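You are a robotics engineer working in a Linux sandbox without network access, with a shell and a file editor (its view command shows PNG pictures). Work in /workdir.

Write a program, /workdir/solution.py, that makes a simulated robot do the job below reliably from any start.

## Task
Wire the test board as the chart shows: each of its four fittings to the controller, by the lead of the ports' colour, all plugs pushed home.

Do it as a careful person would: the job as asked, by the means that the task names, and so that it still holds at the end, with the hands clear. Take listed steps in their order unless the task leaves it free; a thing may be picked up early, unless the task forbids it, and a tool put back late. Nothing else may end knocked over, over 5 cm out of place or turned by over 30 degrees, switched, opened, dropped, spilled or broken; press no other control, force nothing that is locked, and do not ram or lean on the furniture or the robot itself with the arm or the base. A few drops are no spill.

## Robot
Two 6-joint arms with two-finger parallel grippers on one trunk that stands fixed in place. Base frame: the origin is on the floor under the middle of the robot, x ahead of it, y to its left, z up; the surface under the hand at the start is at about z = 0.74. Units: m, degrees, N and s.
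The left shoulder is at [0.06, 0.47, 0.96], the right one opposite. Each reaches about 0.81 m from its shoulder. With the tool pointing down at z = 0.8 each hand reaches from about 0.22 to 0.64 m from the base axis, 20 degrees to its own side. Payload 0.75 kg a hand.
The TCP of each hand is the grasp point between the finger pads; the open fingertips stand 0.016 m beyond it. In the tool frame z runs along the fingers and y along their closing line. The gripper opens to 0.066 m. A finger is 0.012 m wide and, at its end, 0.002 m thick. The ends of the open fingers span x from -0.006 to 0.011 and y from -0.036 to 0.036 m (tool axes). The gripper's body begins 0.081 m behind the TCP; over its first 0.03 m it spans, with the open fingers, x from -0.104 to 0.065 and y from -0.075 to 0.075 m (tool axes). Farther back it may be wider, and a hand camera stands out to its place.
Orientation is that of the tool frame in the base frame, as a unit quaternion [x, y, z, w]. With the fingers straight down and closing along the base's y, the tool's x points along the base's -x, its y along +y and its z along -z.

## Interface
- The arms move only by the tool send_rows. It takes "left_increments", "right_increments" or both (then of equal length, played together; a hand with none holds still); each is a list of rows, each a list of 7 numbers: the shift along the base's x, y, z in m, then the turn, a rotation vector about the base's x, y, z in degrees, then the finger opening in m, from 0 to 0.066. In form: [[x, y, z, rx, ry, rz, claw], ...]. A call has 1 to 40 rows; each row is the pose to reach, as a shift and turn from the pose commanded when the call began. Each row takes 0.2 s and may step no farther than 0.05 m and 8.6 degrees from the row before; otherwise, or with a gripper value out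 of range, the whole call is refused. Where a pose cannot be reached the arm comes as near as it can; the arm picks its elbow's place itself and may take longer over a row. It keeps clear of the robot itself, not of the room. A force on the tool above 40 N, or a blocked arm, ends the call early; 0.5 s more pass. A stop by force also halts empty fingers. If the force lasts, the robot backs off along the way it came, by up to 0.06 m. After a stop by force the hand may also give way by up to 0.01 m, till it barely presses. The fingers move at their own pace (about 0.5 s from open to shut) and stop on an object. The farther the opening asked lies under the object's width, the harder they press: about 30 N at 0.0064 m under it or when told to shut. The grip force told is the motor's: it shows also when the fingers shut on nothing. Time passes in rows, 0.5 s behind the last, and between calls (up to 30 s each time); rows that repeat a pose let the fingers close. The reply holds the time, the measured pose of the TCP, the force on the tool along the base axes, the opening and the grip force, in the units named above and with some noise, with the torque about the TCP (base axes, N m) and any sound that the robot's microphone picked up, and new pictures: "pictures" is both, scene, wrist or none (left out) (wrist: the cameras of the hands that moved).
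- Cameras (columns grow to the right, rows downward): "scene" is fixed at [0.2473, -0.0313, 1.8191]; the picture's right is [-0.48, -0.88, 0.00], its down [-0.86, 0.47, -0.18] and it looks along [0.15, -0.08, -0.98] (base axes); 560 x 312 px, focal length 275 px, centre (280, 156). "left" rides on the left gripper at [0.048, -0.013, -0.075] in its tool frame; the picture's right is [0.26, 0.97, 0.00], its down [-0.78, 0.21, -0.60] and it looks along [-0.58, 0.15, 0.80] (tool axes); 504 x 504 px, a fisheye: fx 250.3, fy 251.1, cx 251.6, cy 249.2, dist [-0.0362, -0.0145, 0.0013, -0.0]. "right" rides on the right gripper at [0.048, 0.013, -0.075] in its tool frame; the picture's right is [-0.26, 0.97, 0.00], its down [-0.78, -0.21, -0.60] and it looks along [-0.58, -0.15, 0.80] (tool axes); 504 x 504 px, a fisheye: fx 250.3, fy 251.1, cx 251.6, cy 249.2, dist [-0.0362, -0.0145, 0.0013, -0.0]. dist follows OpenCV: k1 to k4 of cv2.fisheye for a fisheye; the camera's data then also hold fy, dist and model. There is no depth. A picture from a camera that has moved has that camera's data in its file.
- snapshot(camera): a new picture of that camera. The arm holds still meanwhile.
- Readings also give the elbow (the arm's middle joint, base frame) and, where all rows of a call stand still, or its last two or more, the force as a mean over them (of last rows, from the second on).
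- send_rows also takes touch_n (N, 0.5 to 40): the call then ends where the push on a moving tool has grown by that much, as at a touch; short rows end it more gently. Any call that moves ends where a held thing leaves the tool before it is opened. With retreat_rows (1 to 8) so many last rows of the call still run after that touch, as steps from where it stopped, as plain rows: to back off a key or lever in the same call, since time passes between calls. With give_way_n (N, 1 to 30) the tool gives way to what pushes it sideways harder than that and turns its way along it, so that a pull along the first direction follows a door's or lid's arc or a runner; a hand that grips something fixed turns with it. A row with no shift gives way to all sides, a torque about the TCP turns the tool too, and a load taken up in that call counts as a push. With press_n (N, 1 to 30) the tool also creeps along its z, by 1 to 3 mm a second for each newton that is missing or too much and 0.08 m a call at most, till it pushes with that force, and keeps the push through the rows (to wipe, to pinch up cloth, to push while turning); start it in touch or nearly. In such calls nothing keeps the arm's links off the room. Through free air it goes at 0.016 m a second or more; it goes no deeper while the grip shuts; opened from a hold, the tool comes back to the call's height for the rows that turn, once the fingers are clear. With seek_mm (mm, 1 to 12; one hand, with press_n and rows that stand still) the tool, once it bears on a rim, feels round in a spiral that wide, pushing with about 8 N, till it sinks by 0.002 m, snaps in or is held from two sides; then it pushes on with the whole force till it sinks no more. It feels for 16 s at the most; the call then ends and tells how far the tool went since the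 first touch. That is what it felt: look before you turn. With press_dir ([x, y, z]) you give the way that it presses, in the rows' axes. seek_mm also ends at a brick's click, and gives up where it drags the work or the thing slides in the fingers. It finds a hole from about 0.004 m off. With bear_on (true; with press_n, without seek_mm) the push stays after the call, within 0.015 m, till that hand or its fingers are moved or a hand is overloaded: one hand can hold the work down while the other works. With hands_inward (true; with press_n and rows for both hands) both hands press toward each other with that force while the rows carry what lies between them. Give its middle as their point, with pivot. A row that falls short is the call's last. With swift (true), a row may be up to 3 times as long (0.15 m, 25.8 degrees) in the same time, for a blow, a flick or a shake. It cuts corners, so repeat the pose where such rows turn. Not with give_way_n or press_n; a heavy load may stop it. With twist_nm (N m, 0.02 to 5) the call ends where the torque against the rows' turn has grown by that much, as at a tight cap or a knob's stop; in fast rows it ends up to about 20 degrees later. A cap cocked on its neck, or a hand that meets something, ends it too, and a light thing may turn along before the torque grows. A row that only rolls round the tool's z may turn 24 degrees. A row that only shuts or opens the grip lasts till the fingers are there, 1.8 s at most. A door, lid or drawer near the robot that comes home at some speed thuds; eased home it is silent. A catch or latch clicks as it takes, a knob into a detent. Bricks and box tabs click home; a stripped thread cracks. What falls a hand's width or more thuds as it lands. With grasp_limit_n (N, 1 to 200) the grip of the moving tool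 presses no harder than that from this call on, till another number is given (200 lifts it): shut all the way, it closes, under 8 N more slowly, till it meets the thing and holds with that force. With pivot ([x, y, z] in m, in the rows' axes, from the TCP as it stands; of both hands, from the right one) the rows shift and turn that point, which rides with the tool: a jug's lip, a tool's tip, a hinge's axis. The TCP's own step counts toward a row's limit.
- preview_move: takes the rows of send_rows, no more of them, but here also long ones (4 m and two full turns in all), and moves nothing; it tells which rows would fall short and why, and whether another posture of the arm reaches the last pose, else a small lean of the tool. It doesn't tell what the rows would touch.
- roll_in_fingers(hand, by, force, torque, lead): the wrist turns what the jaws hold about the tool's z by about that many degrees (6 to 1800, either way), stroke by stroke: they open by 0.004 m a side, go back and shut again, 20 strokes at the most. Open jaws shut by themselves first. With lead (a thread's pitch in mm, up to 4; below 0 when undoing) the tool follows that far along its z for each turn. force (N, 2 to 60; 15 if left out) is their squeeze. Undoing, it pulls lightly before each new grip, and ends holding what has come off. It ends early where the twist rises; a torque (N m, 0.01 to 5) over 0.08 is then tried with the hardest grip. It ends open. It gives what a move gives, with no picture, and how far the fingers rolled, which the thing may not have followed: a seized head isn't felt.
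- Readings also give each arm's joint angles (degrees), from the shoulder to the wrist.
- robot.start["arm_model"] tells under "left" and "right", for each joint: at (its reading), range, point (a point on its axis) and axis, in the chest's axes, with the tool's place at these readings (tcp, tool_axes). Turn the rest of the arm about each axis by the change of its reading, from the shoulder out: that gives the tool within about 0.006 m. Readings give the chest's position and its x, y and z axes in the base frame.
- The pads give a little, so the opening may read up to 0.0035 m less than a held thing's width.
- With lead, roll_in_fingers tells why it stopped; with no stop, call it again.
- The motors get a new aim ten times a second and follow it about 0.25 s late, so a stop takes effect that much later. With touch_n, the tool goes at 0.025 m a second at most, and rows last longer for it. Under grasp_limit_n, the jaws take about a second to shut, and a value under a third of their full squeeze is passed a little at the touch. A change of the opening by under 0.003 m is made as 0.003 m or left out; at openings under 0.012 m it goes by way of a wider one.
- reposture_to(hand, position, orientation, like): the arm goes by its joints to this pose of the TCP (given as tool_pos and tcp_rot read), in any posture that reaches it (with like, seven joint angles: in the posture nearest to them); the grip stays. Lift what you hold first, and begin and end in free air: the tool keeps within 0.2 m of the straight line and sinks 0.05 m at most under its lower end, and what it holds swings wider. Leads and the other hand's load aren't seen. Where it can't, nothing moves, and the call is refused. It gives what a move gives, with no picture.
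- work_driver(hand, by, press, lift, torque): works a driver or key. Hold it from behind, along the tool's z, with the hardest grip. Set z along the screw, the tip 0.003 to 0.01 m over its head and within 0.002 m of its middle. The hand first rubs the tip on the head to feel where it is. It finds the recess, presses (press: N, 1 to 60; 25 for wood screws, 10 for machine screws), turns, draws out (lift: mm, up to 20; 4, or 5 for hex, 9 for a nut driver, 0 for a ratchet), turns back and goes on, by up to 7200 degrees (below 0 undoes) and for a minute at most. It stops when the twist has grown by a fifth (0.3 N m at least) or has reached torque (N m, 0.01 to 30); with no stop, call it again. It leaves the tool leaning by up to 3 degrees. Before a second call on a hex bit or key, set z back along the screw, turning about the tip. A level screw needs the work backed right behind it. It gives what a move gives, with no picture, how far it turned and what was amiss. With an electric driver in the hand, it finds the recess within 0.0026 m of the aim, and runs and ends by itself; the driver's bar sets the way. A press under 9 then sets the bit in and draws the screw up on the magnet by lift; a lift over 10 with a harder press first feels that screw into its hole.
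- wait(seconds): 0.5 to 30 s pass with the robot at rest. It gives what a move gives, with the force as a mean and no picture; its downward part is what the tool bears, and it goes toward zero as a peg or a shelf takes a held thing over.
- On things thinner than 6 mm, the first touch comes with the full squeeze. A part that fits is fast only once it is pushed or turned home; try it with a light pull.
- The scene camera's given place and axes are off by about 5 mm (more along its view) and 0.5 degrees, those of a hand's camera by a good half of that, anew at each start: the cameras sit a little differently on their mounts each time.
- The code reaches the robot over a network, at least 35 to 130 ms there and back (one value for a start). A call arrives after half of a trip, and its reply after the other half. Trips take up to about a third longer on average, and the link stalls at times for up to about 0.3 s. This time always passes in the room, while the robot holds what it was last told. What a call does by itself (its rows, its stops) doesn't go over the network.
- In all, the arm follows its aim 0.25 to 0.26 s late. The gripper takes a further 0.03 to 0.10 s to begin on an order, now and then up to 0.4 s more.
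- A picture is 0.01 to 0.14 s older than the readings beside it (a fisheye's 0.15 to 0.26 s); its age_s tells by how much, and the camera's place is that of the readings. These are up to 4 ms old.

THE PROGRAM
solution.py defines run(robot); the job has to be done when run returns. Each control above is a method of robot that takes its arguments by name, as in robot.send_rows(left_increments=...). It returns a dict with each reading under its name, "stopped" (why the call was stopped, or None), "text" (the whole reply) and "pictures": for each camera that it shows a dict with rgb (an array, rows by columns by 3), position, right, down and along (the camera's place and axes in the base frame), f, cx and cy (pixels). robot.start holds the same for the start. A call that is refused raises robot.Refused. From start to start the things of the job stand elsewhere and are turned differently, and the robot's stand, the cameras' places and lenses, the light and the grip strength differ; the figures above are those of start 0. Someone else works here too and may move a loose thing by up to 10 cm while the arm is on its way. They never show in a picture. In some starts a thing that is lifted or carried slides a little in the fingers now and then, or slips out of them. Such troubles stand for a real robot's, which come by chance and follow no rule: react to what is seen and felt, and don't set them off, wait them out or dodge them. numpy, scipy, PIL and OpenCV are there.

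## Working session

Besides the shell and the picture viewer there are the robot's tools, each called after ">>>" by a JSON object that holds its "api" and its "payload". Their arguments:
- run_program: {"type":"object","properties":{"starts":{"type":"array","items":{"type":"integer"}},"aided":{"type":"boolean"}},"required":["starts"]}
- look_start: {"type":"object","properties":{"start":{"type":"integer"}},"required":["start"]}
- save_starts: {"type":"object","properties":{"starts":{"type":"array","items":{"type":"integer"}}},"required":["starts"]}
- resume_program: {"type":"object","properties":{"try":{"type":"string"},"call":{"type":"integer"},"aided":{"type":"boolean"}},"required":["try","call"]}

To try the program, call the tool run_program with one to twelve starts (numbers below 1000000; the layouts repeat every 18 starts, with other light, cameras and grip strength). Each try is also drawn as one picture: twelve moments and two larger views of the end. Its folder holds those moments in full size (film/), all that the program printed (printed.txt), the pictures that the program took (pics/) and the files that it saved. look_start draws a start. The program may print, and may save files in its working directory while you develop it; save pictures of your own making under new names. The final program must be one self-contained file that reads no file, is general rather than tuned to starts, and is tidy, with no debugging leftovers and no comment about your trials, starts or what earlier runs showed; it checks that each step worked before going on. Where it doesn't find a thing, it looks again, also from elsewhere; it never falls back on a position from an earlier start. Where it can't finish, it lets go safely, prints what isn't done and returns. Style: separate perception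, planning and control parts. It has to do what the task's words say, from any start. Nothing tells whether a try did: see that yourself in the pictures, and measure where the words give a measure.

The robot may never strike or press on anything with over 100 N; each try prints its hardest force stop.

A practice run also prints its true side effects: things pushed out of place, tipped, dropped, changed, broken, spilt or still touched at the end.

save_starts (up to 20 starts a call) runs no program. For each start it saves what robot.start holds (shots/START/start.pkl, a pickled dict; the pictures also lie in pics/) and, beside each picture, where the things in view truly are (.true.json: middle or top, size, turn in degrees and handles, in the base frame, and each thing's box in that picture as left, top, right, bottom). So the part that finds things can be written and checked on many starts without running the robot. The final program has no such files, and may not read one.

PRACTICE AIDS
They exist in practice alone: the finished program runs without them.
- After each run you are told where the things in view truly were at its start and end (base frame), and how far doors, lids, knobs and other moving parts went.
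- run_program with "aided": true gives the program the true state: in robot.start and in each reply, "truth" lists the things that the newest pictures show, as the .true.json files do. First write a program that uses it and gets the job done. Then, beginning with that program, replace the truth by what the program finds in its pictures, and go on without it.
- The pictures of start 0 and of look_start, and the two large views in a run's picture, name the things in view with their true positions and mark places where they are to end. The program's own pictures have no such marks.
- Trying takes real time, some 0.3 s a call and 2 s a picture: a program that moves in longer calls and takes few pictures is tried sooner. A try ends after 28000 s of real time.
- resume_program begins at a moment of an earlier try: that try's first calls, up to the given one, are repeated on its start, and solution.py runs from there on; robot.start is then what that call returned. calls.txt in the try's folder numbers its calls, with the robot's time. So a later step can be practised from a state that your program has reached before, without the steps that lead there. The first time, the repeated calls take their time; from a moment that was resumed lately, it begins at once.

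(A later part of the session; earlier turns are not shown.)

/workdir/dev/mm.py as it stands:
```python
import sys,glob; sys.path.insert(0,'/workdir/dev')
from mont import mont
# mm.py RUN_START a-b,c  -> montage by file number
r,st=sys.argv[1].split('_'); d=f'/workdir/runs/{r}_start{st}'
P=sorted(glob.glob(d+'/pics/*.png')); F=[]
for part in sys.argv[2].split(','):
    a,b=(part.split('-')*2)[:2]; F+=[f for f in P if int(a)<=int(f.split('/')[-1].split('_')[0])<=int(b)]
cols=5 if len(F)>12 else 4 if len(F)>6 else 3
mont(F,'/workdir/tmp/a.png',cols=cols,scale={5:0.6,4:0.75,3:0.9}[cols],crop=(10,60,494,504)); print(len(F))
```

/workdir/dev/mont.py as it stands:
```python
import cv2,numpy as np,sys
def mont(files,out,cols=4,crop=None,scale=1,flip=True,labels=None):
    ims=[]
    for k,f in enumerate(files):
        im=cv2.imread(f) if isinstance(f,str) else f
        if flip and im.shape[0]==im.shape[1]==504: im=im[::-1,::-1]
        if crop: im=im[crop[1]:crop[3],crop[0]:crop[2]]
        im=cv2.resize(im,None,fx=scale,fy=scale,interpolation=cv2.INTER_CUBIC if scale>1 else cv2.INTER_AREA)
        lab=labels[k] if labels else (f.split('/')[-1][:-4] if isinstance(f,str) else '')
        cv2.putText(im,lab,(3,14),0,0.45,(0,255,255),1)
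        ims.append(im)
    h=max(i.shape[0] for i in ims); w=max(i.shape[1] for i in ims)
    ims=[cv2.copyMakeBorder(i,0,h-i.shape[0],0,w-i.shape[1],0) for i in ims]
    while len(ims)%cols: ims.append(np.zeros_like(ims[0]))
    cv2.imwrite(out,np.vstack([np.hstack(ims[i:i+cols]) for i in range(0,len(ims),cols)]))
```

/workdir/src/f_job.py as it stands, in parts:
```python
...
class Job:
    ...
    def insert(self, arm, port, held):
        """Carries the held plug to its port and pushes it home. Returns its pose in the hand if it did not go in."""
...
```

```bash
cd /workdir && sed -n 1185,1828p solution.py
```

```text
class Setback(Exception):
    """A step did not work; the job goes on from a fresh look."""


class Arm:
    """Moves one hand to true poses, making up for the friction and the give of its joints."""

    FRICTION = np.array([0.3, 0.72, 0.5, 0.17, 0.15, 0.2])  # degrees by which a moving joint trails its command
    STIFFNESS = np.array([75, 210, 225, 50, 80, 30])  # N m per radian

    def __init__(self, robot, side):
        self.robot, self.side = robot, side
        self.sign = 1 if side == "left" else -1
        self.model = ArmModel(robot.start, side)
        self.lag = np.zeros(6)  # by how much the commanded joints lead the read ones
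        self.popped = False  # whether a plug was heard coming out
        self._read(robot.start)
        self.opening = min(self.width, 0.066)

    def _read(self, reply):
        joints = np.array(reply[f"{self.side}_joint angles"])[self.model.chain.used]
        tool, slope = self.model.chain.forward(joints)
        shift = np.radians(slope[:3])
        rounding = np.linalg.solve(shift @ shift.T + 1e-5 * np.eye(3), reply[f"{self.side}_tool_pos"] - tool.p)
        self.joints = joints + shift.T @ rounding
        self.width = reply[f"{self.side}_width"]
        self.heard = str(reply.get("heard") or "")
        self.stopped = reply["stopped"]
        self.popped = self.popped or "pop" in self.heard

    @property
    def tool(self):
        return self.model.tool(self.joints)

    def _call(self, control, **arguments):
        try:
            self._read(control(**arguments))
        except self.robot.Refused as refusal:
            raise Setback(f"the {self.side} hand was refused a move: {refusal}") from None

    def _command(self, last, path=(), holds=1):
        """Commands the poses of the path and then the joints given, in rows that are short enough."""
        command = self.model.chain.forward(self.joints + self.lag)[0]
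        rows = [np.zeros(6)]
        for pose in [*path, self.model.chain.forward(last)[0]]:
            row = np.r_[pose.p - command.p, turn_of(pose.R @ command.R.T)]
            step = row - rows[-1]
            parts = int(max(np.linalg.norm(step[:3]) / 0.04, np.linalg.norm(step[3:]) / 7.5)) + 1
            rows += list(np.linspace(rows[-1], row, parts + 1)[1:])
        rows = [[*map(float, row), float(self.opening)] for row in rows[1:] + rows[-1:] * holds]
        self._call(self.robot.send_rows, **{f"{self.side}_increments": rows})
        self.lag = np.zeros(6) if self.stopped else last - self.joints

    def _target(self, goal):
        joints, reached = self.model.joints_for(goal)
        if not reached:
            raise Setback(f"the {self.side} hand does not reach {goal.p.round(3)}")
        return joints

    def move(self, goal, step=0.03, touching=False):
        """Goes straight to a pose; touching tells that the hand may meet something on the way."""
        chain, target, before = self.model.chain, self._target(goal), self.joints
        way = np.clip((target - before) / 0.06, -1, 1)
        lag = self.FRICTION * way + 0.5 * (1 - np.abs(way)) * np.clip(self.lag, -self.FRICTION, self.FRICTION)
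        first, last = before + lag, target + lag
        coarse = [chain.forward(joints)[0] for joints in np.linspace(first, last, 9)]
        fastest = 8 * max(np.linalg.norm(turn_of(b.R @ a.R.T)) for a, b in zip(coarse, coarse[1:]))
        count = int(np.clip(np.ceil(max(np.linalg.norm(coarse[-1].p - coarse[0].p) / step, fastest / 6)), 2, 36))
        path = [Pose(place, chain.forward(joints)[0].R) for place, joints
                in zip(np.linspace(coarse[0].p, coarse[-1].p, count + 1), np.linspace(first, last, count + 1))]
        self._command(last, path[1:-1])
        if self.stopped:
            raise Setback(f"the {self.side} hand was stopped: {self.stopped}")
        if np.abs(self.lag).max() > 20:
            self.reposture(goal)
        elif not touching:
            moved = self.joints - before
            self.lag = np.where(np.abs(moved) > 0.2, 0.3 * self.lag + 0.7 * self.FRICTION * np.sign(moved), self.lag)
            self.lag = np.clip(self.lag, -1.2 * self.FRICTION, 1.2 * self.FRICTION)

    def settle(self, goal, tolerance, **options):
        """Goes to a pose in free air and corrects until the readings agree."""
        for _ in range(3):
            self.move(goal, **options)
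            miss = np.linalg.norm(self.tool.p - goal.p)
            if miss > 0.011:
                raise Setback(f"something is in the way of the {self.side} hand")
            if miss < tolerance:
                break

    def lift(self, height):
        """Goes straight up, as far as the arm can follow."""
        rows = [[0, 0, float(z), 0, 0, 0, float(self.opening)] for z in np.linspace(0, height, 8)]
        self._call(self.robot.send_rows, **{f"{self.side}_increments": rows})
        self.lag = np.zeros(6)

    def reposture(self, goal):
        """Goes to a pose in free air by the joints, which brings a flipped wrist back to the usual posture."""
        target = self._target(goal)
        read = self.model.chain.forward(target)[0]
        like = np.zeros(7)
        like[self.model.chain.used] = target
        self._call(self.robot.reposture_to, hand=self.side, position=read.p.tolist(),
                   orientation=Rotation.from_matrix(read.R).as_quat().tolist(), like=like.tolist())
        self.lag = np.clip(target - self.joints, -self.FRICTION, self.FRICTION)

    def lean(self, goal, point, axis, force):
        """Aims at a pose, with the joints leading by what it takes to push along the axis at that point."""
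        target = self._target(goal)
        slope = self.model.chain.forward(target + self.model.error[:6])[1]
        way = np.clip(np.linalg.solve(slope, np.r_[axis, 0, 0, 0]) / 0.3, -1, 1)
        torque = slope.T @ np.r_[axis, np.cross(point - goal.p, axis)] * force
        last = target + self.FRICTION * way + np.degrees(torque / self.STIFFNESS)
        self._command(last, [self.model.chain.forward((self.joints + self.lag + last) / 2)[0]])

    def relax(self):
        """Takes the command back to where the hand stands, so that it no longer pushes."""
        path = [self.model.chain.forward(self.joints + share * self.lag)[0] for share in (0.6, 0.3)]
        self._command(self.joints, path)

    def fingers(self, opening):
        self.opening = opening
        self._command(self.joints + self.lag, holds=3)

    def look(self):
        picture = self.robot.snapshot(camera=self.side)["pictures"][self.side]
        return View(picture, self.model.camera(self.joints, self.model.error))


# ---------------------------------------------------------------- the job

# Where a hand looks from: x, y (toward its own side), z, heading (toward its own side), pitch.
SURVEY = [(0.36, 0.36, 0.92, 0, 15), (0.38, 0.24, 0.87, 20, 18), (0.36, 0.15, 0.93, -20, 14),
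          (0.38, 0.06, 0.87, 15, 25), (0.35, -0.03, 0.90, -10, 25)]
CLOSER_SURVEY = [(0.40, y, 0.86, 0, 18) for y in (0.33, 0.24, 0.15, 0.06)] + [(0.39, -0.02, 0.86, -5, 30)]
SEARCH = ([(0.38, y, 0.87, 0, 15) for y in (0.36, 0.2, 0.04)] + [(0.29, y, 0.88, 0, 0) for y in (0.04, 0.2, 0.36)]
          + [(0.33, 0.48, 0.9, 20, 10), (0.40, 0.28, 0.86, -25, 18), (0.39, 0.12, 0.86, 25, 20)])
PARKED = (0.28, 0.42, 0.97, 0, 10)
CARRY_Z = TABLE_Z + 0.085
OPENING, CORD_OPENING = 0.028, 0.018
PLUG_WIDTHS, CORD_WIDTHS = (0.0115, 0.015), (0.0005, 0.008)  # what the shut fingers read
EDGEWISE_WIDTHS = (0.0115, 0.0195)  # the same for a plug that lies rolled onto an edge
AIMS = (0.0005, 0.0025, -0.0015)  # how far above its seen middle a hole is tried
FOLLOW_THROUGH = 0.8  # share of the force that made a plug snap in, with which it is then pushed to the bottom
LOOSENED = 0.0015  # a plug that has come out by this much is pushed in again
MOST_RELAYS, MOST_DRAWS = 4, 3  # for each lead
MOST_SURVEYS, MOST_SEARCHES, MOST_PRESSES, MOST_STEPS = 3, 3, 10, 50


class Job:
    """Keeps the map of the table, and takes one checked step after another until every port has its plug."""

    def __init__(self, robot):
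        self.arms = {side: Arm(robot, side) for side in SIDES}
        self.models = {side: arm.model for side, arm in self.arms.items()}
        self.board = Board(self.models)
        self.loose = {colour: [] for colour in COLOURS}  # the map of the plugs on the table
        self.hints = []  # (colour, place) where a plug that is not on the map was last known to be
        self.relays = {colour: [] for colour in COLOURS}  # the places from which plugs were moved aside
        self.draws = dict.fromkeys(COLOURS, 0)  # how often plugs were drawn out by their cords
        self.misses = []  # where the hand stood when taking a plug went wrong
        self.crossed = None  # the pairs of colours whose cords may be wound round each other
        self.surveys = self.vain_searches = self.presses = 0
        self.parked = set()

    # ------------------------------------------------------------ getting about

    @staticmethod
    def station(arm, x, y, z, heading, pitch):
        return Pose([x, arm.sign * y, z], frame(arm.sign * heading, pitch) @ TOOL_DOWN)

    @staticmethod
    def rise(arm):
        """Draws the empty fingers out of whatever they stand in, and goes up to where they meet nothing."""
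        try:
            if arm.tool.p[2] < PORT_Z + 0.025:
                arm.move(arm.tool.shifted(-0.03 * arm.tool.R[:, 2]), step=0.01, touching=True)
            if arm.tool.p[2] < VIEW_Z - 0.015:
                arm.move(within_reach(arm.model, Pose([*arm.tool.p[:2], VIEW_Z], arm.tool.R)), step=0.02)
        except Setback:
            arm.lift(VIEW_Z - arm.tool.p[2])

    def park(self, arm):
        if arm.side not in self.parked:
            self.rise(arm)
            arm.move(self.station(arm, *PARKED))
            self.parked.add(arm.side)

    def use(self, side):
        """The arm of that side, raised, with the other one out of its way."""
        for arm in self.arms.values():
            if arm.side != side:
                self.park(arm)
        self.parked.discard(side)
        self.rise(self.arms[side])
        return self.arms[side]

    def look(self, arm):
        view = arm.look()
        self.board.record(arm.side, arm.joints, view)
        return view

    def look_at(self, side, place):
        """Looks down at a place from close by, and maps the plugs that are seen."""
        arm = self.use(side)
        arm.opening = OPENING
        arm.move(within_reach(arm.model, viewpoint(arm.model, self.board, place)[1]))
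        view = self.look(arm)
        self.note_plugs(view)
        return view

    # ------------------------------------------------------------ finding things

    def leads(self):
        return [Lead.of(self.board, self.loose, colour) for colour in COLOURS]

    def missing(self, colour):
        """How many loose plugs of a colour are not on the map."""
        return sum(port.colour == colour and not port.plugged for port in self.board.ports) - len(self.loose[colour])

    def forget(self, colour):
        """Takes a lead's plugs off the map, as they may have shifted."""
        self.hints += [(colour, plug.p) for plug in self.loose[colour]]
        self.loose[colour] = []

    def note_plugs(self, view):
        """Takes the loose plugs that a picture shows into the map, each in place of the nearest known one."""
        for colour, known in self.loose.items():
            if not (known or self.missing(colour)):
                continue
            found = find_plugs(view, colour, functools.partial(self.board.open_table, view.pose.p, colour))
            for plug in sorted(found, key=lambda plug: -np.linalg.norm(plug.p - view.pose.p)):
                older = sorted((other for other in known if other not in found),
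                               key=lambda other: np.linalg.norm(other.p - plug.p))
                if older and (not self.missing(colour) or np.linalg.norm(older[0].p - plug.p) < 0.014):
                    known.remove(older[0])
                if self.missing(colour):
                    known.append(plug)

    def survey(self):
        """Finds the eight ports, learns the arms' errors from them, and maps the plugs."""
        self.surveys += 1
        views = []
        for stations in (SURVEY, CLOSER_SURVEY):
            for side in SIDES:
                arm = self.use(side)
                for station in stations:
                    arm.move(self.station(arm, *station))
                    views.append((arm.model, arm.joints, self.look(arm)))
            self.board.gather_ports()
            if self.board.complete:
                break
        if not self.board.ports:
            raise Setback("no port is to be seen")
        self.board.refine()
        for model, joints, view in views:
            view.pose = model.camera(joints, model.error)
            self.note_plugs(view)

    def follow_hints(self):
        """Looks for the plugs that are not on the map where they were last known to be."""
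        while self.hints:
            colour, place = self.hints.pop()
            if self.missing(colour):
                side = min(SIDES, key=lambda s: viewpoint(self.models[s], self.board, place)[0]
                           + 5 * (s in self.parked))
                self.look_at(side, place)

    def search(self):
        """Looks all over the table until a loose plug is known for every free port. Tells whether that came about."""
        for side, station in itertools.product(sorted(SIDES, key=lambda s: s in self.parked), SEARCH):
            if any(self.missing(colour) for colour in COLOURS):
                arm = self.use(side)
                arm.move(self.station(arm, *station))
                self.note_plugs(self.look(arm))
        return not any(self.missing(colour) for colour in COLOURS)

    def tangle(self, colours, leads):
        """Looks down on two leads. Returns their tangle, or None if their cords cannot be seen and followed."""
        points = np.vstack([lead.course for lead in leads])
        sides = [side for side, model in self.models.items() if model.joints_for(overview(model, points))[1]]
        if not sides:
            return None
        arm = self.use(min(sides, key=lambda s: 0.08 * (s in self.parked) - self.arms[s].sign * points[:, 1].mean()))
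        arm.move(overview(arm.model, points))
        view = self.look(arm)
        cords = [trace_lead(view, colour, lead.ends) for colour, lead in zip(colours, leads)]
        if any(cord is None for cord in cords):
            return None
        knot = Tangle.of(leads, cords, first_on_top(view, colours, cords))
        return knot

    def study_cords(self, leads):
        """The tangles, as they are now, of the leads that crossed when they were found."""
        first, tangles = self.crossed is None, []
        pairs = dict(zip(itertools.combinations(COLOURS, 2), itertools.combinations(leads, 2)))
        if first:
            self.crossed = [colours for colours, (one, other) in pairs.items()
< truncated lines 299-338 >
... sorted((other for other in self.loose[colour] if np.linalg.norm(other.p - plug.p) < 0.02),
                      key=lambda other: np.linalg.norm(other.p - plug.p))
        for other in near:
            if turn_between(other, plug) < 15:
                return view, other
        tracked, share = track_plug([view], colour, plug, [0.005, 0.005, 0.003, 1, 5, 8])
        if near and share < 0.7:
            tracked, share = track_propped([view], colour, near[0])
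        return view, tracked if share > 0.7 and turn_between(tracked, plug) < 30 else None

    @staticmethod
    def shut(arm, colour, widths):
        arm.fingers(0)
        if not widths[0] < arm.width < widths[1]:
            raise Setback(f"the fingers shut to {arm.width:.4f} m, which is not the {colour} lead")

    def pick(self, arm, view, colour, plug, grip):
        """Takes a plug that a picture shows off the table, and returns its pose in the tool's frame.

        A pin that lies under another cord is first slid out backward, so that it does not hook that cord.
        """
        pin_covered = cord_over(view, colour, Pose(plug.place([BODY_HALF[0], 0, 0]), plug.R))
        arm.settle(grip.tool(plug).shifted(0.025 * UP), 0.0015, step=0.02)
        plug = self.measure_lying(arm, colour, plug, view)
        arm.move(grip.tool(plug).shifted(-0.003 * UP), step=0.006, touching=True)
        arm.relax()
        lying = arm.tool.inverse() @ self.measure_lying(arm, colour, plug)
        self.shut(arm, colour, EDGEWISE_WIDTHS if np.abs(lying.R[1, 1:]).min() > 0.35 else PLUG_WIDTHS)
        if pin_covered:
            forward = unit(plug.R[:, 0] * [1, 1, 0])
            arm.move(arm.tool.shifted(0.003 * UP - 0.02 * forward), step=0.008, touching=True)
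        back = max(0.01, 0.08 - self.board.gap(arm.tool.p))
        arm.move(Pose([*(arm.tool.p - back * self.board.axis)[:2], CARRY_Z], arm.tool.R), step=0.015)
        pivot = np.degrees(np.arcsin(lying.R[:, 0] @ grip.held().R[:, 2]))
        squared = Pose(lying.p * [1, 0, 1], grip.held().R @ frame(0, pivot))
        view = arm.look()
        held = self.measure_held(arm, view, colour, squared)
        if self.draws[colour] < MOST_DRAWS and cord_over(view, colour, arm.tool @ held):
            self.draws[colour] += 0.5
            raise Setback(f"another cord is caught on the {colour} plug")
        return held

    def draw_out(self, arm, view, colour, plug, leads):
        """If the fingers cannot get at a plug, draws it out by its cord and returns its pose in the tool's frame."""

        def hindrance(hold, own, opening):
            misses = sum(np.linalg.norm((place - hold.p)[:2]) < 0.012 for place in self.misses)
            return (40 * clutter(view, colour, hold, own, opening / 2 + 0.003) + 20 * cramped(self.board, hold)
                    + 4 * sum(lead.jostle(hold) for lead in leads) + 4 * misses)

        direct = hindrance(plug, BODY_HALF[1], OPENING)
        if direct < (3 if self.draws[colour] < MOST_DRAWS else 14):
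            return None
        holds = [(hindrance(hold, CORD_RADIUS, CORD_OPENING) + (np.linalg.norm(hold.p - plug.p) / 0.06) ** 2, hold)
                 for hold in trace_cord(view, colour, plug)[1:]]
        cost, hold, grip = plan_draw(arm.model, self.board, holds)
        if cost > direct:
            return None
        self.draws[colour] += 1
        arm.opening = CORD_OPENING
        arm.move(grip.tool(hold).shifted(0.06 * UP))
        arm.settle(grip.tool(hold).shifted(0.02 * UP), 0.0015, step=0.015)
        arm.move(grip.tool(hold).shifted(-0.004 * UP), step=0.006, touching=True)
        arm.relax()
        self.shut(arm, colour, CORD_WIDTHS)
        length = np.linalg.norm(hold.p - plug.p)
        arm.move(arm.tool.shifted(0.025 * UP - (length + 0.01) * hold.R[:, 0]), step=0.01, touching=True)
        return grip.held() @ Pose([length, 0, 0], np.eye(3))

    @staticmethod
    def measure_lying(arm, colour, expected, earlier=None):
        """Where a plug lies below the fingers; an earlier picture from elsewhere helps if it is propped up."""
        view = arm.look()
        plug, share = track_plug([view], colour, expected, [0.003, 0.003, 0.003, 1, 1, 5])
        if earlier and (share < 0.7 or plug.p[2] > LYING_Z + 0.005):
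            plug, share = max((plug, share), track_propped([earlier, view], colour, expected), key=lambda fit: fit[1])
        if share < 0.5:
            raise Setback(f"the {colour} plug is no longer where it was")
        return plug

    @staticmethod
    def measure_held(arm, view, colour, held):
        """The pose of the plug in the tool's frame. A roll about its round pin does not count."""
        if arm.width < 0.01:
            raise Setback(f"the {colour} plug slipped out of the fingers")
        rolled = Pose(np.zeros(3), frame(0, 0, 45 if arm.width > PLUG_WIDTHS[1] else 0))
        plug, share = track_held(view, colour, arm.tool @ held @ rolled, arm.tool.R[:, 1])
        plug = plug @ rolled.inverse()
        if share < 0.5:
            raise Setback(f"the {colour} plug does not sit in the fingers as it should")
        return arm.tool.inverse() @ plug

    def push_home(self, arm, hole, held, roll):
        """Feeds the pin into a hole and pushes ever harder while it sticks. Tells whether the plug snapped in."""
        axis = self.board.axis

        def offset():
            return (arm.tool @ held).place([PIN_TIP, 0, 0]) - hole.centre

        def lean(depth, force):
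            goal = self.board.seat(hole, -depth, roll) @ held.inverse()
            arm.lean(goal.shifted(trim), hole.centre, axis, force)

        trim = np.zeros(3)
        arm.move(self.board.seat(hole, 0.012, roll) @ held.inverse(), step=0.008)
        for depth in (-0.009, -0.0065, -0.004, -0.002):
            lean(depth, 0)
            trim -= 0.6 * np.clip(offset() - depth * axis, -0.003, 0.003)
        force, depth = 0, offset() @ axis
        for _ in range(20):
            lean(depth + 0.002, force)
            before, depth = depth, offset() @ axis
            if depth - before < 0.0012:
                force += 3
            if "snap" in arm.heard or arm.stopped or force > (24 if depth > -0.001 else 12) or depth > 0.016:
                break
        snapped = "snap" in arm.heard
        if snapped and not arm.stopped:
            lean(depth + 0.002, FOLLOW_THROUGH * force)
        arm.relax()
        return snapped or "snap" in arm.heard

    def insert(self, arm, port, held):
        """Carries the held plug to its port and pushes it home. Returns its pose in the hand if it did not go in."""
        board, colour = self.board, port.colour
        cost, roll = best_roll(arm.model, board, port, held)
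        if cost < np.inf:
            arm.move((board.seat(port, 0.05, roll) @ held.inverse()).shifted(0.035 * UP), step=0.02)
            arm.settle(board.seat(port, 0.032, roll) @ held.inverse(), 0.002, step=0.008)
            for aim in AIMS:
                view = arm.look()
                held = self.measure_held(arm, view, colour, held)
                if best_roll(arm.model, board, port, held)[0] == np.inf:
                    break
                centre, share = fit_ring(view, colour, port.centre, board.heading, [0.0004, 0.003, 0.003])
                hole = Port(colour, (centre if share > 0.4 else port.centre) + aim * UP)
                port.plugged = self.push_home(arm, hole, held, roll)
                port.side, port.joints = arm.side, arm.joints
                if port.plugged:
                    return None
                arm.move(board.seat(port, 0.032, roll) @ held.inverse(), step=0.005, touching=True)
        port.failures += 1
        return held

    def lay_down(self, arm, colour, held, spots):
        """Lays the held plug on the best free spot that the arm reaches, and lets go."""
        _, spot = best_spot(arm.model, self.board, held, spots)
        if spot is None:
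            raise Setback(f"there is no place to lay the {colour} plug down")
        tool = spot @ held.inverse()
        arm.move(Pose([*arm.tool.p[:2], CARRY_Z], arm.tool.R), step=0.015)
        arm.move(Pose([*tool.p[:2], CARRY_Z], tool.R), step=0.02)
        arm.move(tool.shifted(0.001 * UP), step=0.008, touching=True)
        arm.fingers(OPENING)
        self.hints.append((colour, spot.p))

    def let_go(self, arm, colour):
        """Opens the fingers; what they still hold is first lowered to the table, a little way back from the ports."""
        if arm.width > CORD_WIDTHS[0] and arm.tool.p[2] > PORT_Z - 0.01:
            tool = arm.tool.shifted(-max(0, 0.07 - self.board.gap(arm.tool.p)) * self.board.axis)
            with contextlib.suppress(Setback):
                arm.move(tool, step=0.008, touching=True)
                arm.move(Pose([*tool.p[:2], LYING_Z + TIP_HEIGHT + 0.004], tool.R), step=0.008, touching=True)
        self.hints.append((colour, arm.tool.p))
        arm.fingers(OPENING)

    def bring(self, arm, move):
        """Takes a plug and brings it to its port or, where that is not meant or does not work, to a free spot."""
        port, colour, leads = move.port, move.port.colour, self.leads()
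        view, plug = self.hover(arm, colour, move.plug, move.grip)
        if plug is None:
            port.failures += 0.2
            return
        self.forget(colour)
        if move.spots:
            self.relays[colour].append(plug.p)
        held = self.draw_out(arm, view, colour, plug, leads)
        if held is None:
            held = self.pick(arm, view, colour, plug, move.grip)
            if not move.spots:
                held = self.insert(arm, port, held)
        if held:
            self.lay_down(arm, colour, held, move.spots or rate_spots(self.board, leads, move.plug, port))

    def carry_out(self, move):
        """Makes a move and checks a plug that it puts in.

        If the move goes wrong, that is noted and the hand lets go; a plug that has stuck in its port is pushed home.
        """
        arm, port = self.use(move.side), move.port
        port.joints = None
        try:
            self.bring(arm, move)
        except Setback:
            port.failures += 1
            self.misses.append(arm.tool.p)
            if arm.opening == 0:
                self.let_go(arm, port.colour)
            if port.joints is not None:
                port.plugged, port.standout = True, 0.0
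                if self.standout(port) is not None:
                    self.press_again(port, 0.0)
            raise
        if port.plugged:
            arm.fingers(OPENING)
            port.standout = min(self.standout(port) or 0.0, 0.0003)

    def press_again(self, port, standout):
        """Takes a plug that is loose in its port, so far behind where it was last pushed, and pushes it home."""
        self.presses += 1
        arm, axis = self.use(port.side), self.board.axis
        seated = arm.model.tool(port.joints)
        tool = seated.shifted(-standout * axis)
        arm.move(within_reach(arm.model, Pose([*(tool.p - 0.03 * axis)[:2], VIEW_Z], tool.R)))
        arm.settle(tool.shifted(-0.03 * tool.R[:, 2]), 0.001, step=0.015)
        arm.settle(tool, 0.0015, step=0.005)
        try:
            arm.fingers(0)
            for force in range(3, 25, 3):
                if arm.width < PLUG_WIDTHS[0] or "snap" in arm.heard or arm.stopped:
                    break
                arm.lean(seated, port.centre, axis, force)
            arm.relax()
        finally:
            arm.fingers(OPENING)
        port.standout = min(self.standout(port) or 0.0, port.standout + 0.001, 0.001)

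    # ------------------------------------------------------------ all of them

    def inspect(self):
        """Looks at every plug that was put in and presses on any that has come loose. Tells whether all were home."""
        home = True
        for port in sorted(self.board.ports, key=lambda port: port.side in self.parked):
            if port.plugged:
                standout = self.standout(port)
                if standout is None:
                    home = False
                elif standout > port.standout + LOOSENED:
                    home = False
                    self.press_again(port, standout - port.standout)
        return home

    def may_relay(self, colour, plug):
        """Whether moving a plug aside is still worth a try; it is not where its cord has sprung it back."""
        places = self.relays[colour]
        return len(places) < MOST_RELAYS and all(np.linalg.norm(place - plug.p) > 0.015 for place in places)

    def transfer(self):
        """Brings the map up to date, and makes the best next move; if there is none, maps the table anew."""
        self.follow_hints()
        if not self.vain_searches:
            self.vain_searches += not self.search()
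        self.board.refine()
        leads = self.leads()
        tangles = self.study_cords(leads)
        move = next_move(self.models, self.board, leads, tangles, self.may_relay)
        if move is None:
            self.vain_searches += 1
            for colour in COLOURS:
                self.forget(colour)
            self.search()
            return
        self.carry_out(move)

    def step(self):
        """Does what is next. Tells whether every port that was found holds its plug."""
        ports = self.board.ports
        if not ports or not self.board.complete and self.surveys < MOST_SURVEYS:
            self.survey()
        elif all(port.plugged for port in ports) or any(arm.popped for arm in self.arms.values()):
            for arm in self.arms.values():
                arm.popped = False
            return self.inspect() and all(port.plugged for port in ports)
        else:
            self.transfer()
        return False

    def wire(self):
        """Takes steps until the job is done or nothing more can be done; then clears the hands away."""
        done, trouble = False, None
        for _ in range(MOST_STEPS):
            try:
                done = self.step()
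            except Setback as setback:
                trouble = setback
            if done or self.vain_searches > MOST_SEARCHES or self.surveys > MOST_SURVEYS or self.presses > MOST_PRESSES:
                break
        for arm in self.arms.values():
            with contextlib.suppress(Setback):
                self.park(arm)
        if not (done and self.board.complete):
            self.report(trouble)

    def report(self, trouble):
        """Prints what is not done."""
        counts = {colour: sum(port.plugged for port in self.board.ports if port.colour == colour) for colour in COLOURS}
        for colour, count in counts.items():
            if count < 2:
                print(f"Not done: the {colour} lead is plugged in at {count} of its 2 ends.")
        if min(counts.values()) == 2:
            print("Not done: all plugs are in, but not all could be confirmed to be home.")
        if trouble:
            print(f"The last setback: {trouble}.")


def run(robot):
    Job(robot).wire()
```

```bash
cd /workdir && cat > dev/tips.py <<'E'
import sys,glob,json,cv2,numpy as np
sys.path.insert(0,'/workdir/dev')
from mont import mont
# tips.py RUN_START ... : crops round the fingertips of the low pictures
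ims=[];labs=[]
for a in sys.argv[1:]:
    r,st=a.split('_')
    for f in sorted(glob.glob(f'/workdir/runs/{r}_start{st}/pics/*.png')):
        if 'scene' in f: continue
        j=json.load(open(f[:-4]+'.json'))
        if j['position'][2]>0.925: continue
        im=cv2.imread(f)[::-1,::-1]
        ims.append(np.ascontiguousarray(im[215:375,172:332])); labs.append(st[1:]+':'+f.split('/')[-1].split('_')[0])
print(len(ims))
mont(ims,'/workdir/tmp/a.png',cols=15,scale=0.66,flip=False,labels=labs)
E
python3 dev/tips.py 050_542
```

```text
94
```

View /workdir/tmp/a.png

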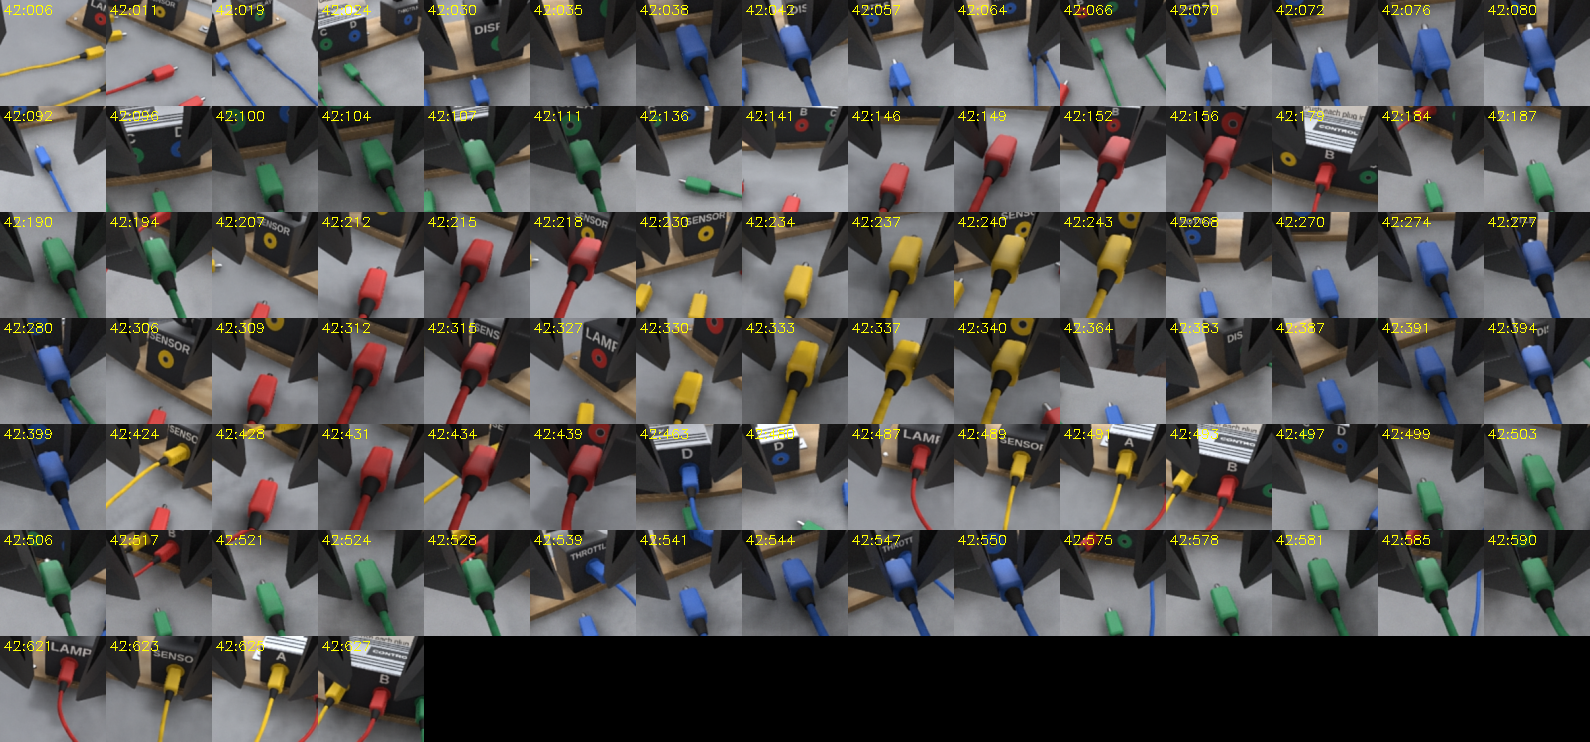

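```bash
cd /workdir && python3 dev/mm.py 050_542 399,420-424,463-486,495-497,539; sed -n 415,450p runs/050_start542/calls.txt | tr '\n' ';'
```

```text
9
415 587.8 s send_rows;416 589.0 s send_rows;417 589.0 s snapshot;418 591.4 s send_rows;419 592.8 s send_rows;420 594.0 s send_rows;421 595.1 s send_rows;422 596.9 s send_rows;423 598.3 s send_rows;424 599.8 s send_rows;425 603.0 s send_rows;426 604.6 s send_rows;427 606.8 s send_rows;428 609.2 s send_rows;429 610.8 s send_rows;430 612.2 s send_rows;431 613.8 s send_rows;432 615.6 s send_rows;433 615.7 s snapshot;434 617.8 s send_rows;435 617.8 s snapshot;436 620.1 s send_rows;437 620.2 s snapshot;438 623.2 s send_rows;439 626.1 s send_rows;440 626.1 s snapshot;441 628.1 s send_rows;442 628.1 s snapshot;443 630.3 s send_rows;444 630.3 s snapshot;445 632.5 s send_rows;446 632.6 s snapshot;447 639.6 s send_rows;448 642.8 s send_rows;449 643.9 s send_rows;450 644.0 s snapshot;
```

View /workdir/tmp/a.png

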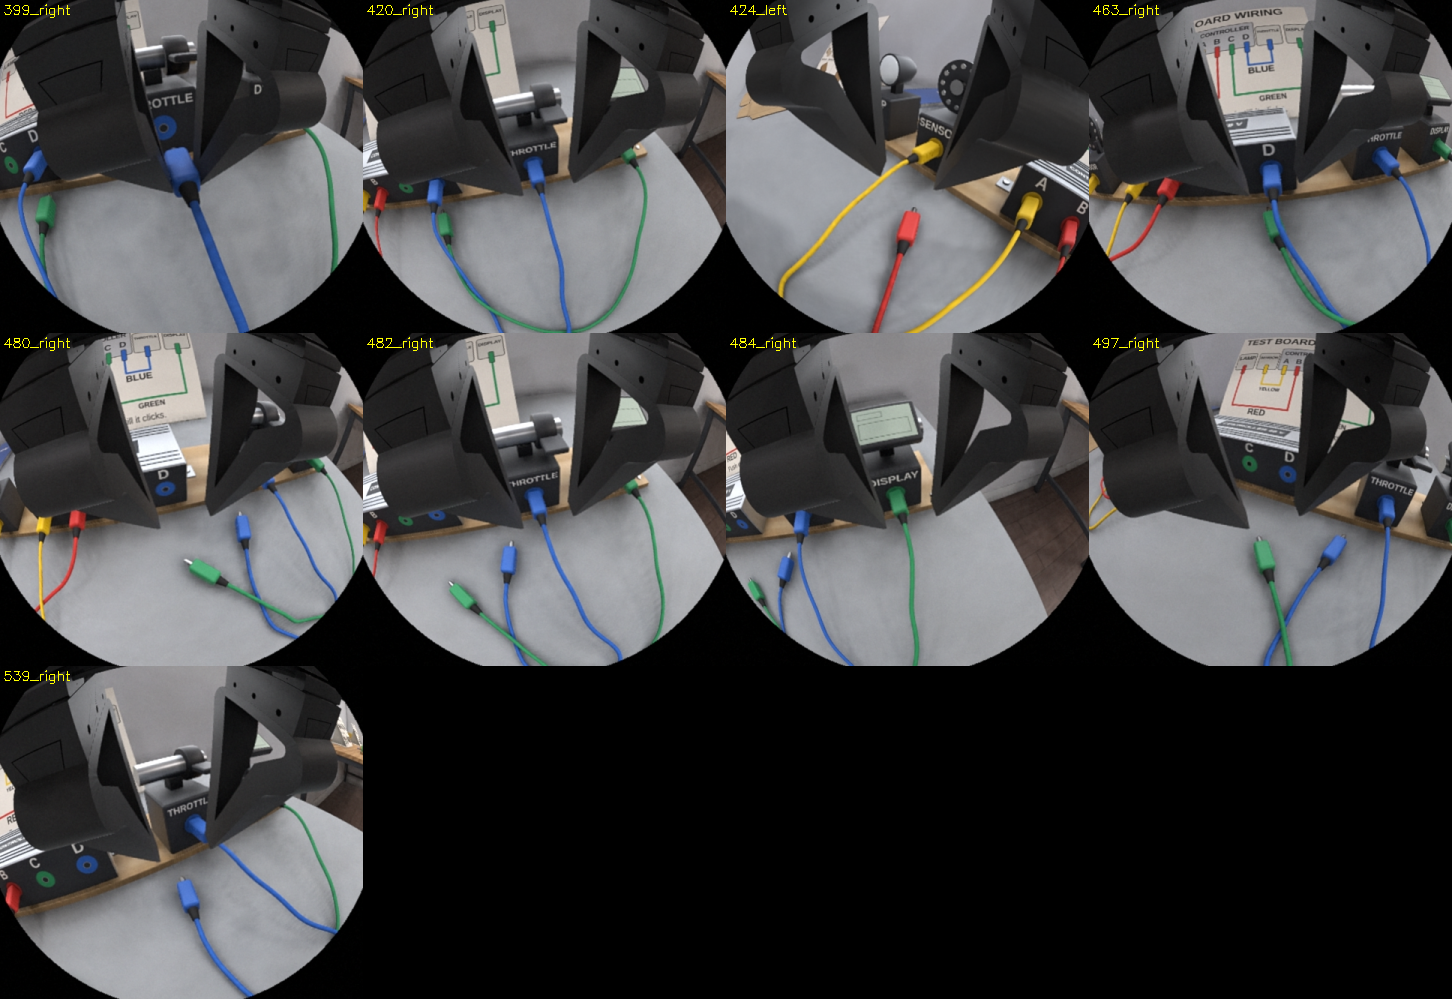

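```bash
cd /workdir && python3 dev/tips.py 050_548 050_543 && cp tmp/a.png tmp/b1.png && python3 dev/tips.py 050_550 && cp tmp/a.png tmp/b2.png && python3 dev/tips.py 051_560 051_561 && cp tmp/a.png tmp/b3.png && python3 dev/tips.py 051_556 051_562 && cp tmp/a.png tmp/b4.png
```

```text
158
107
156
142
```

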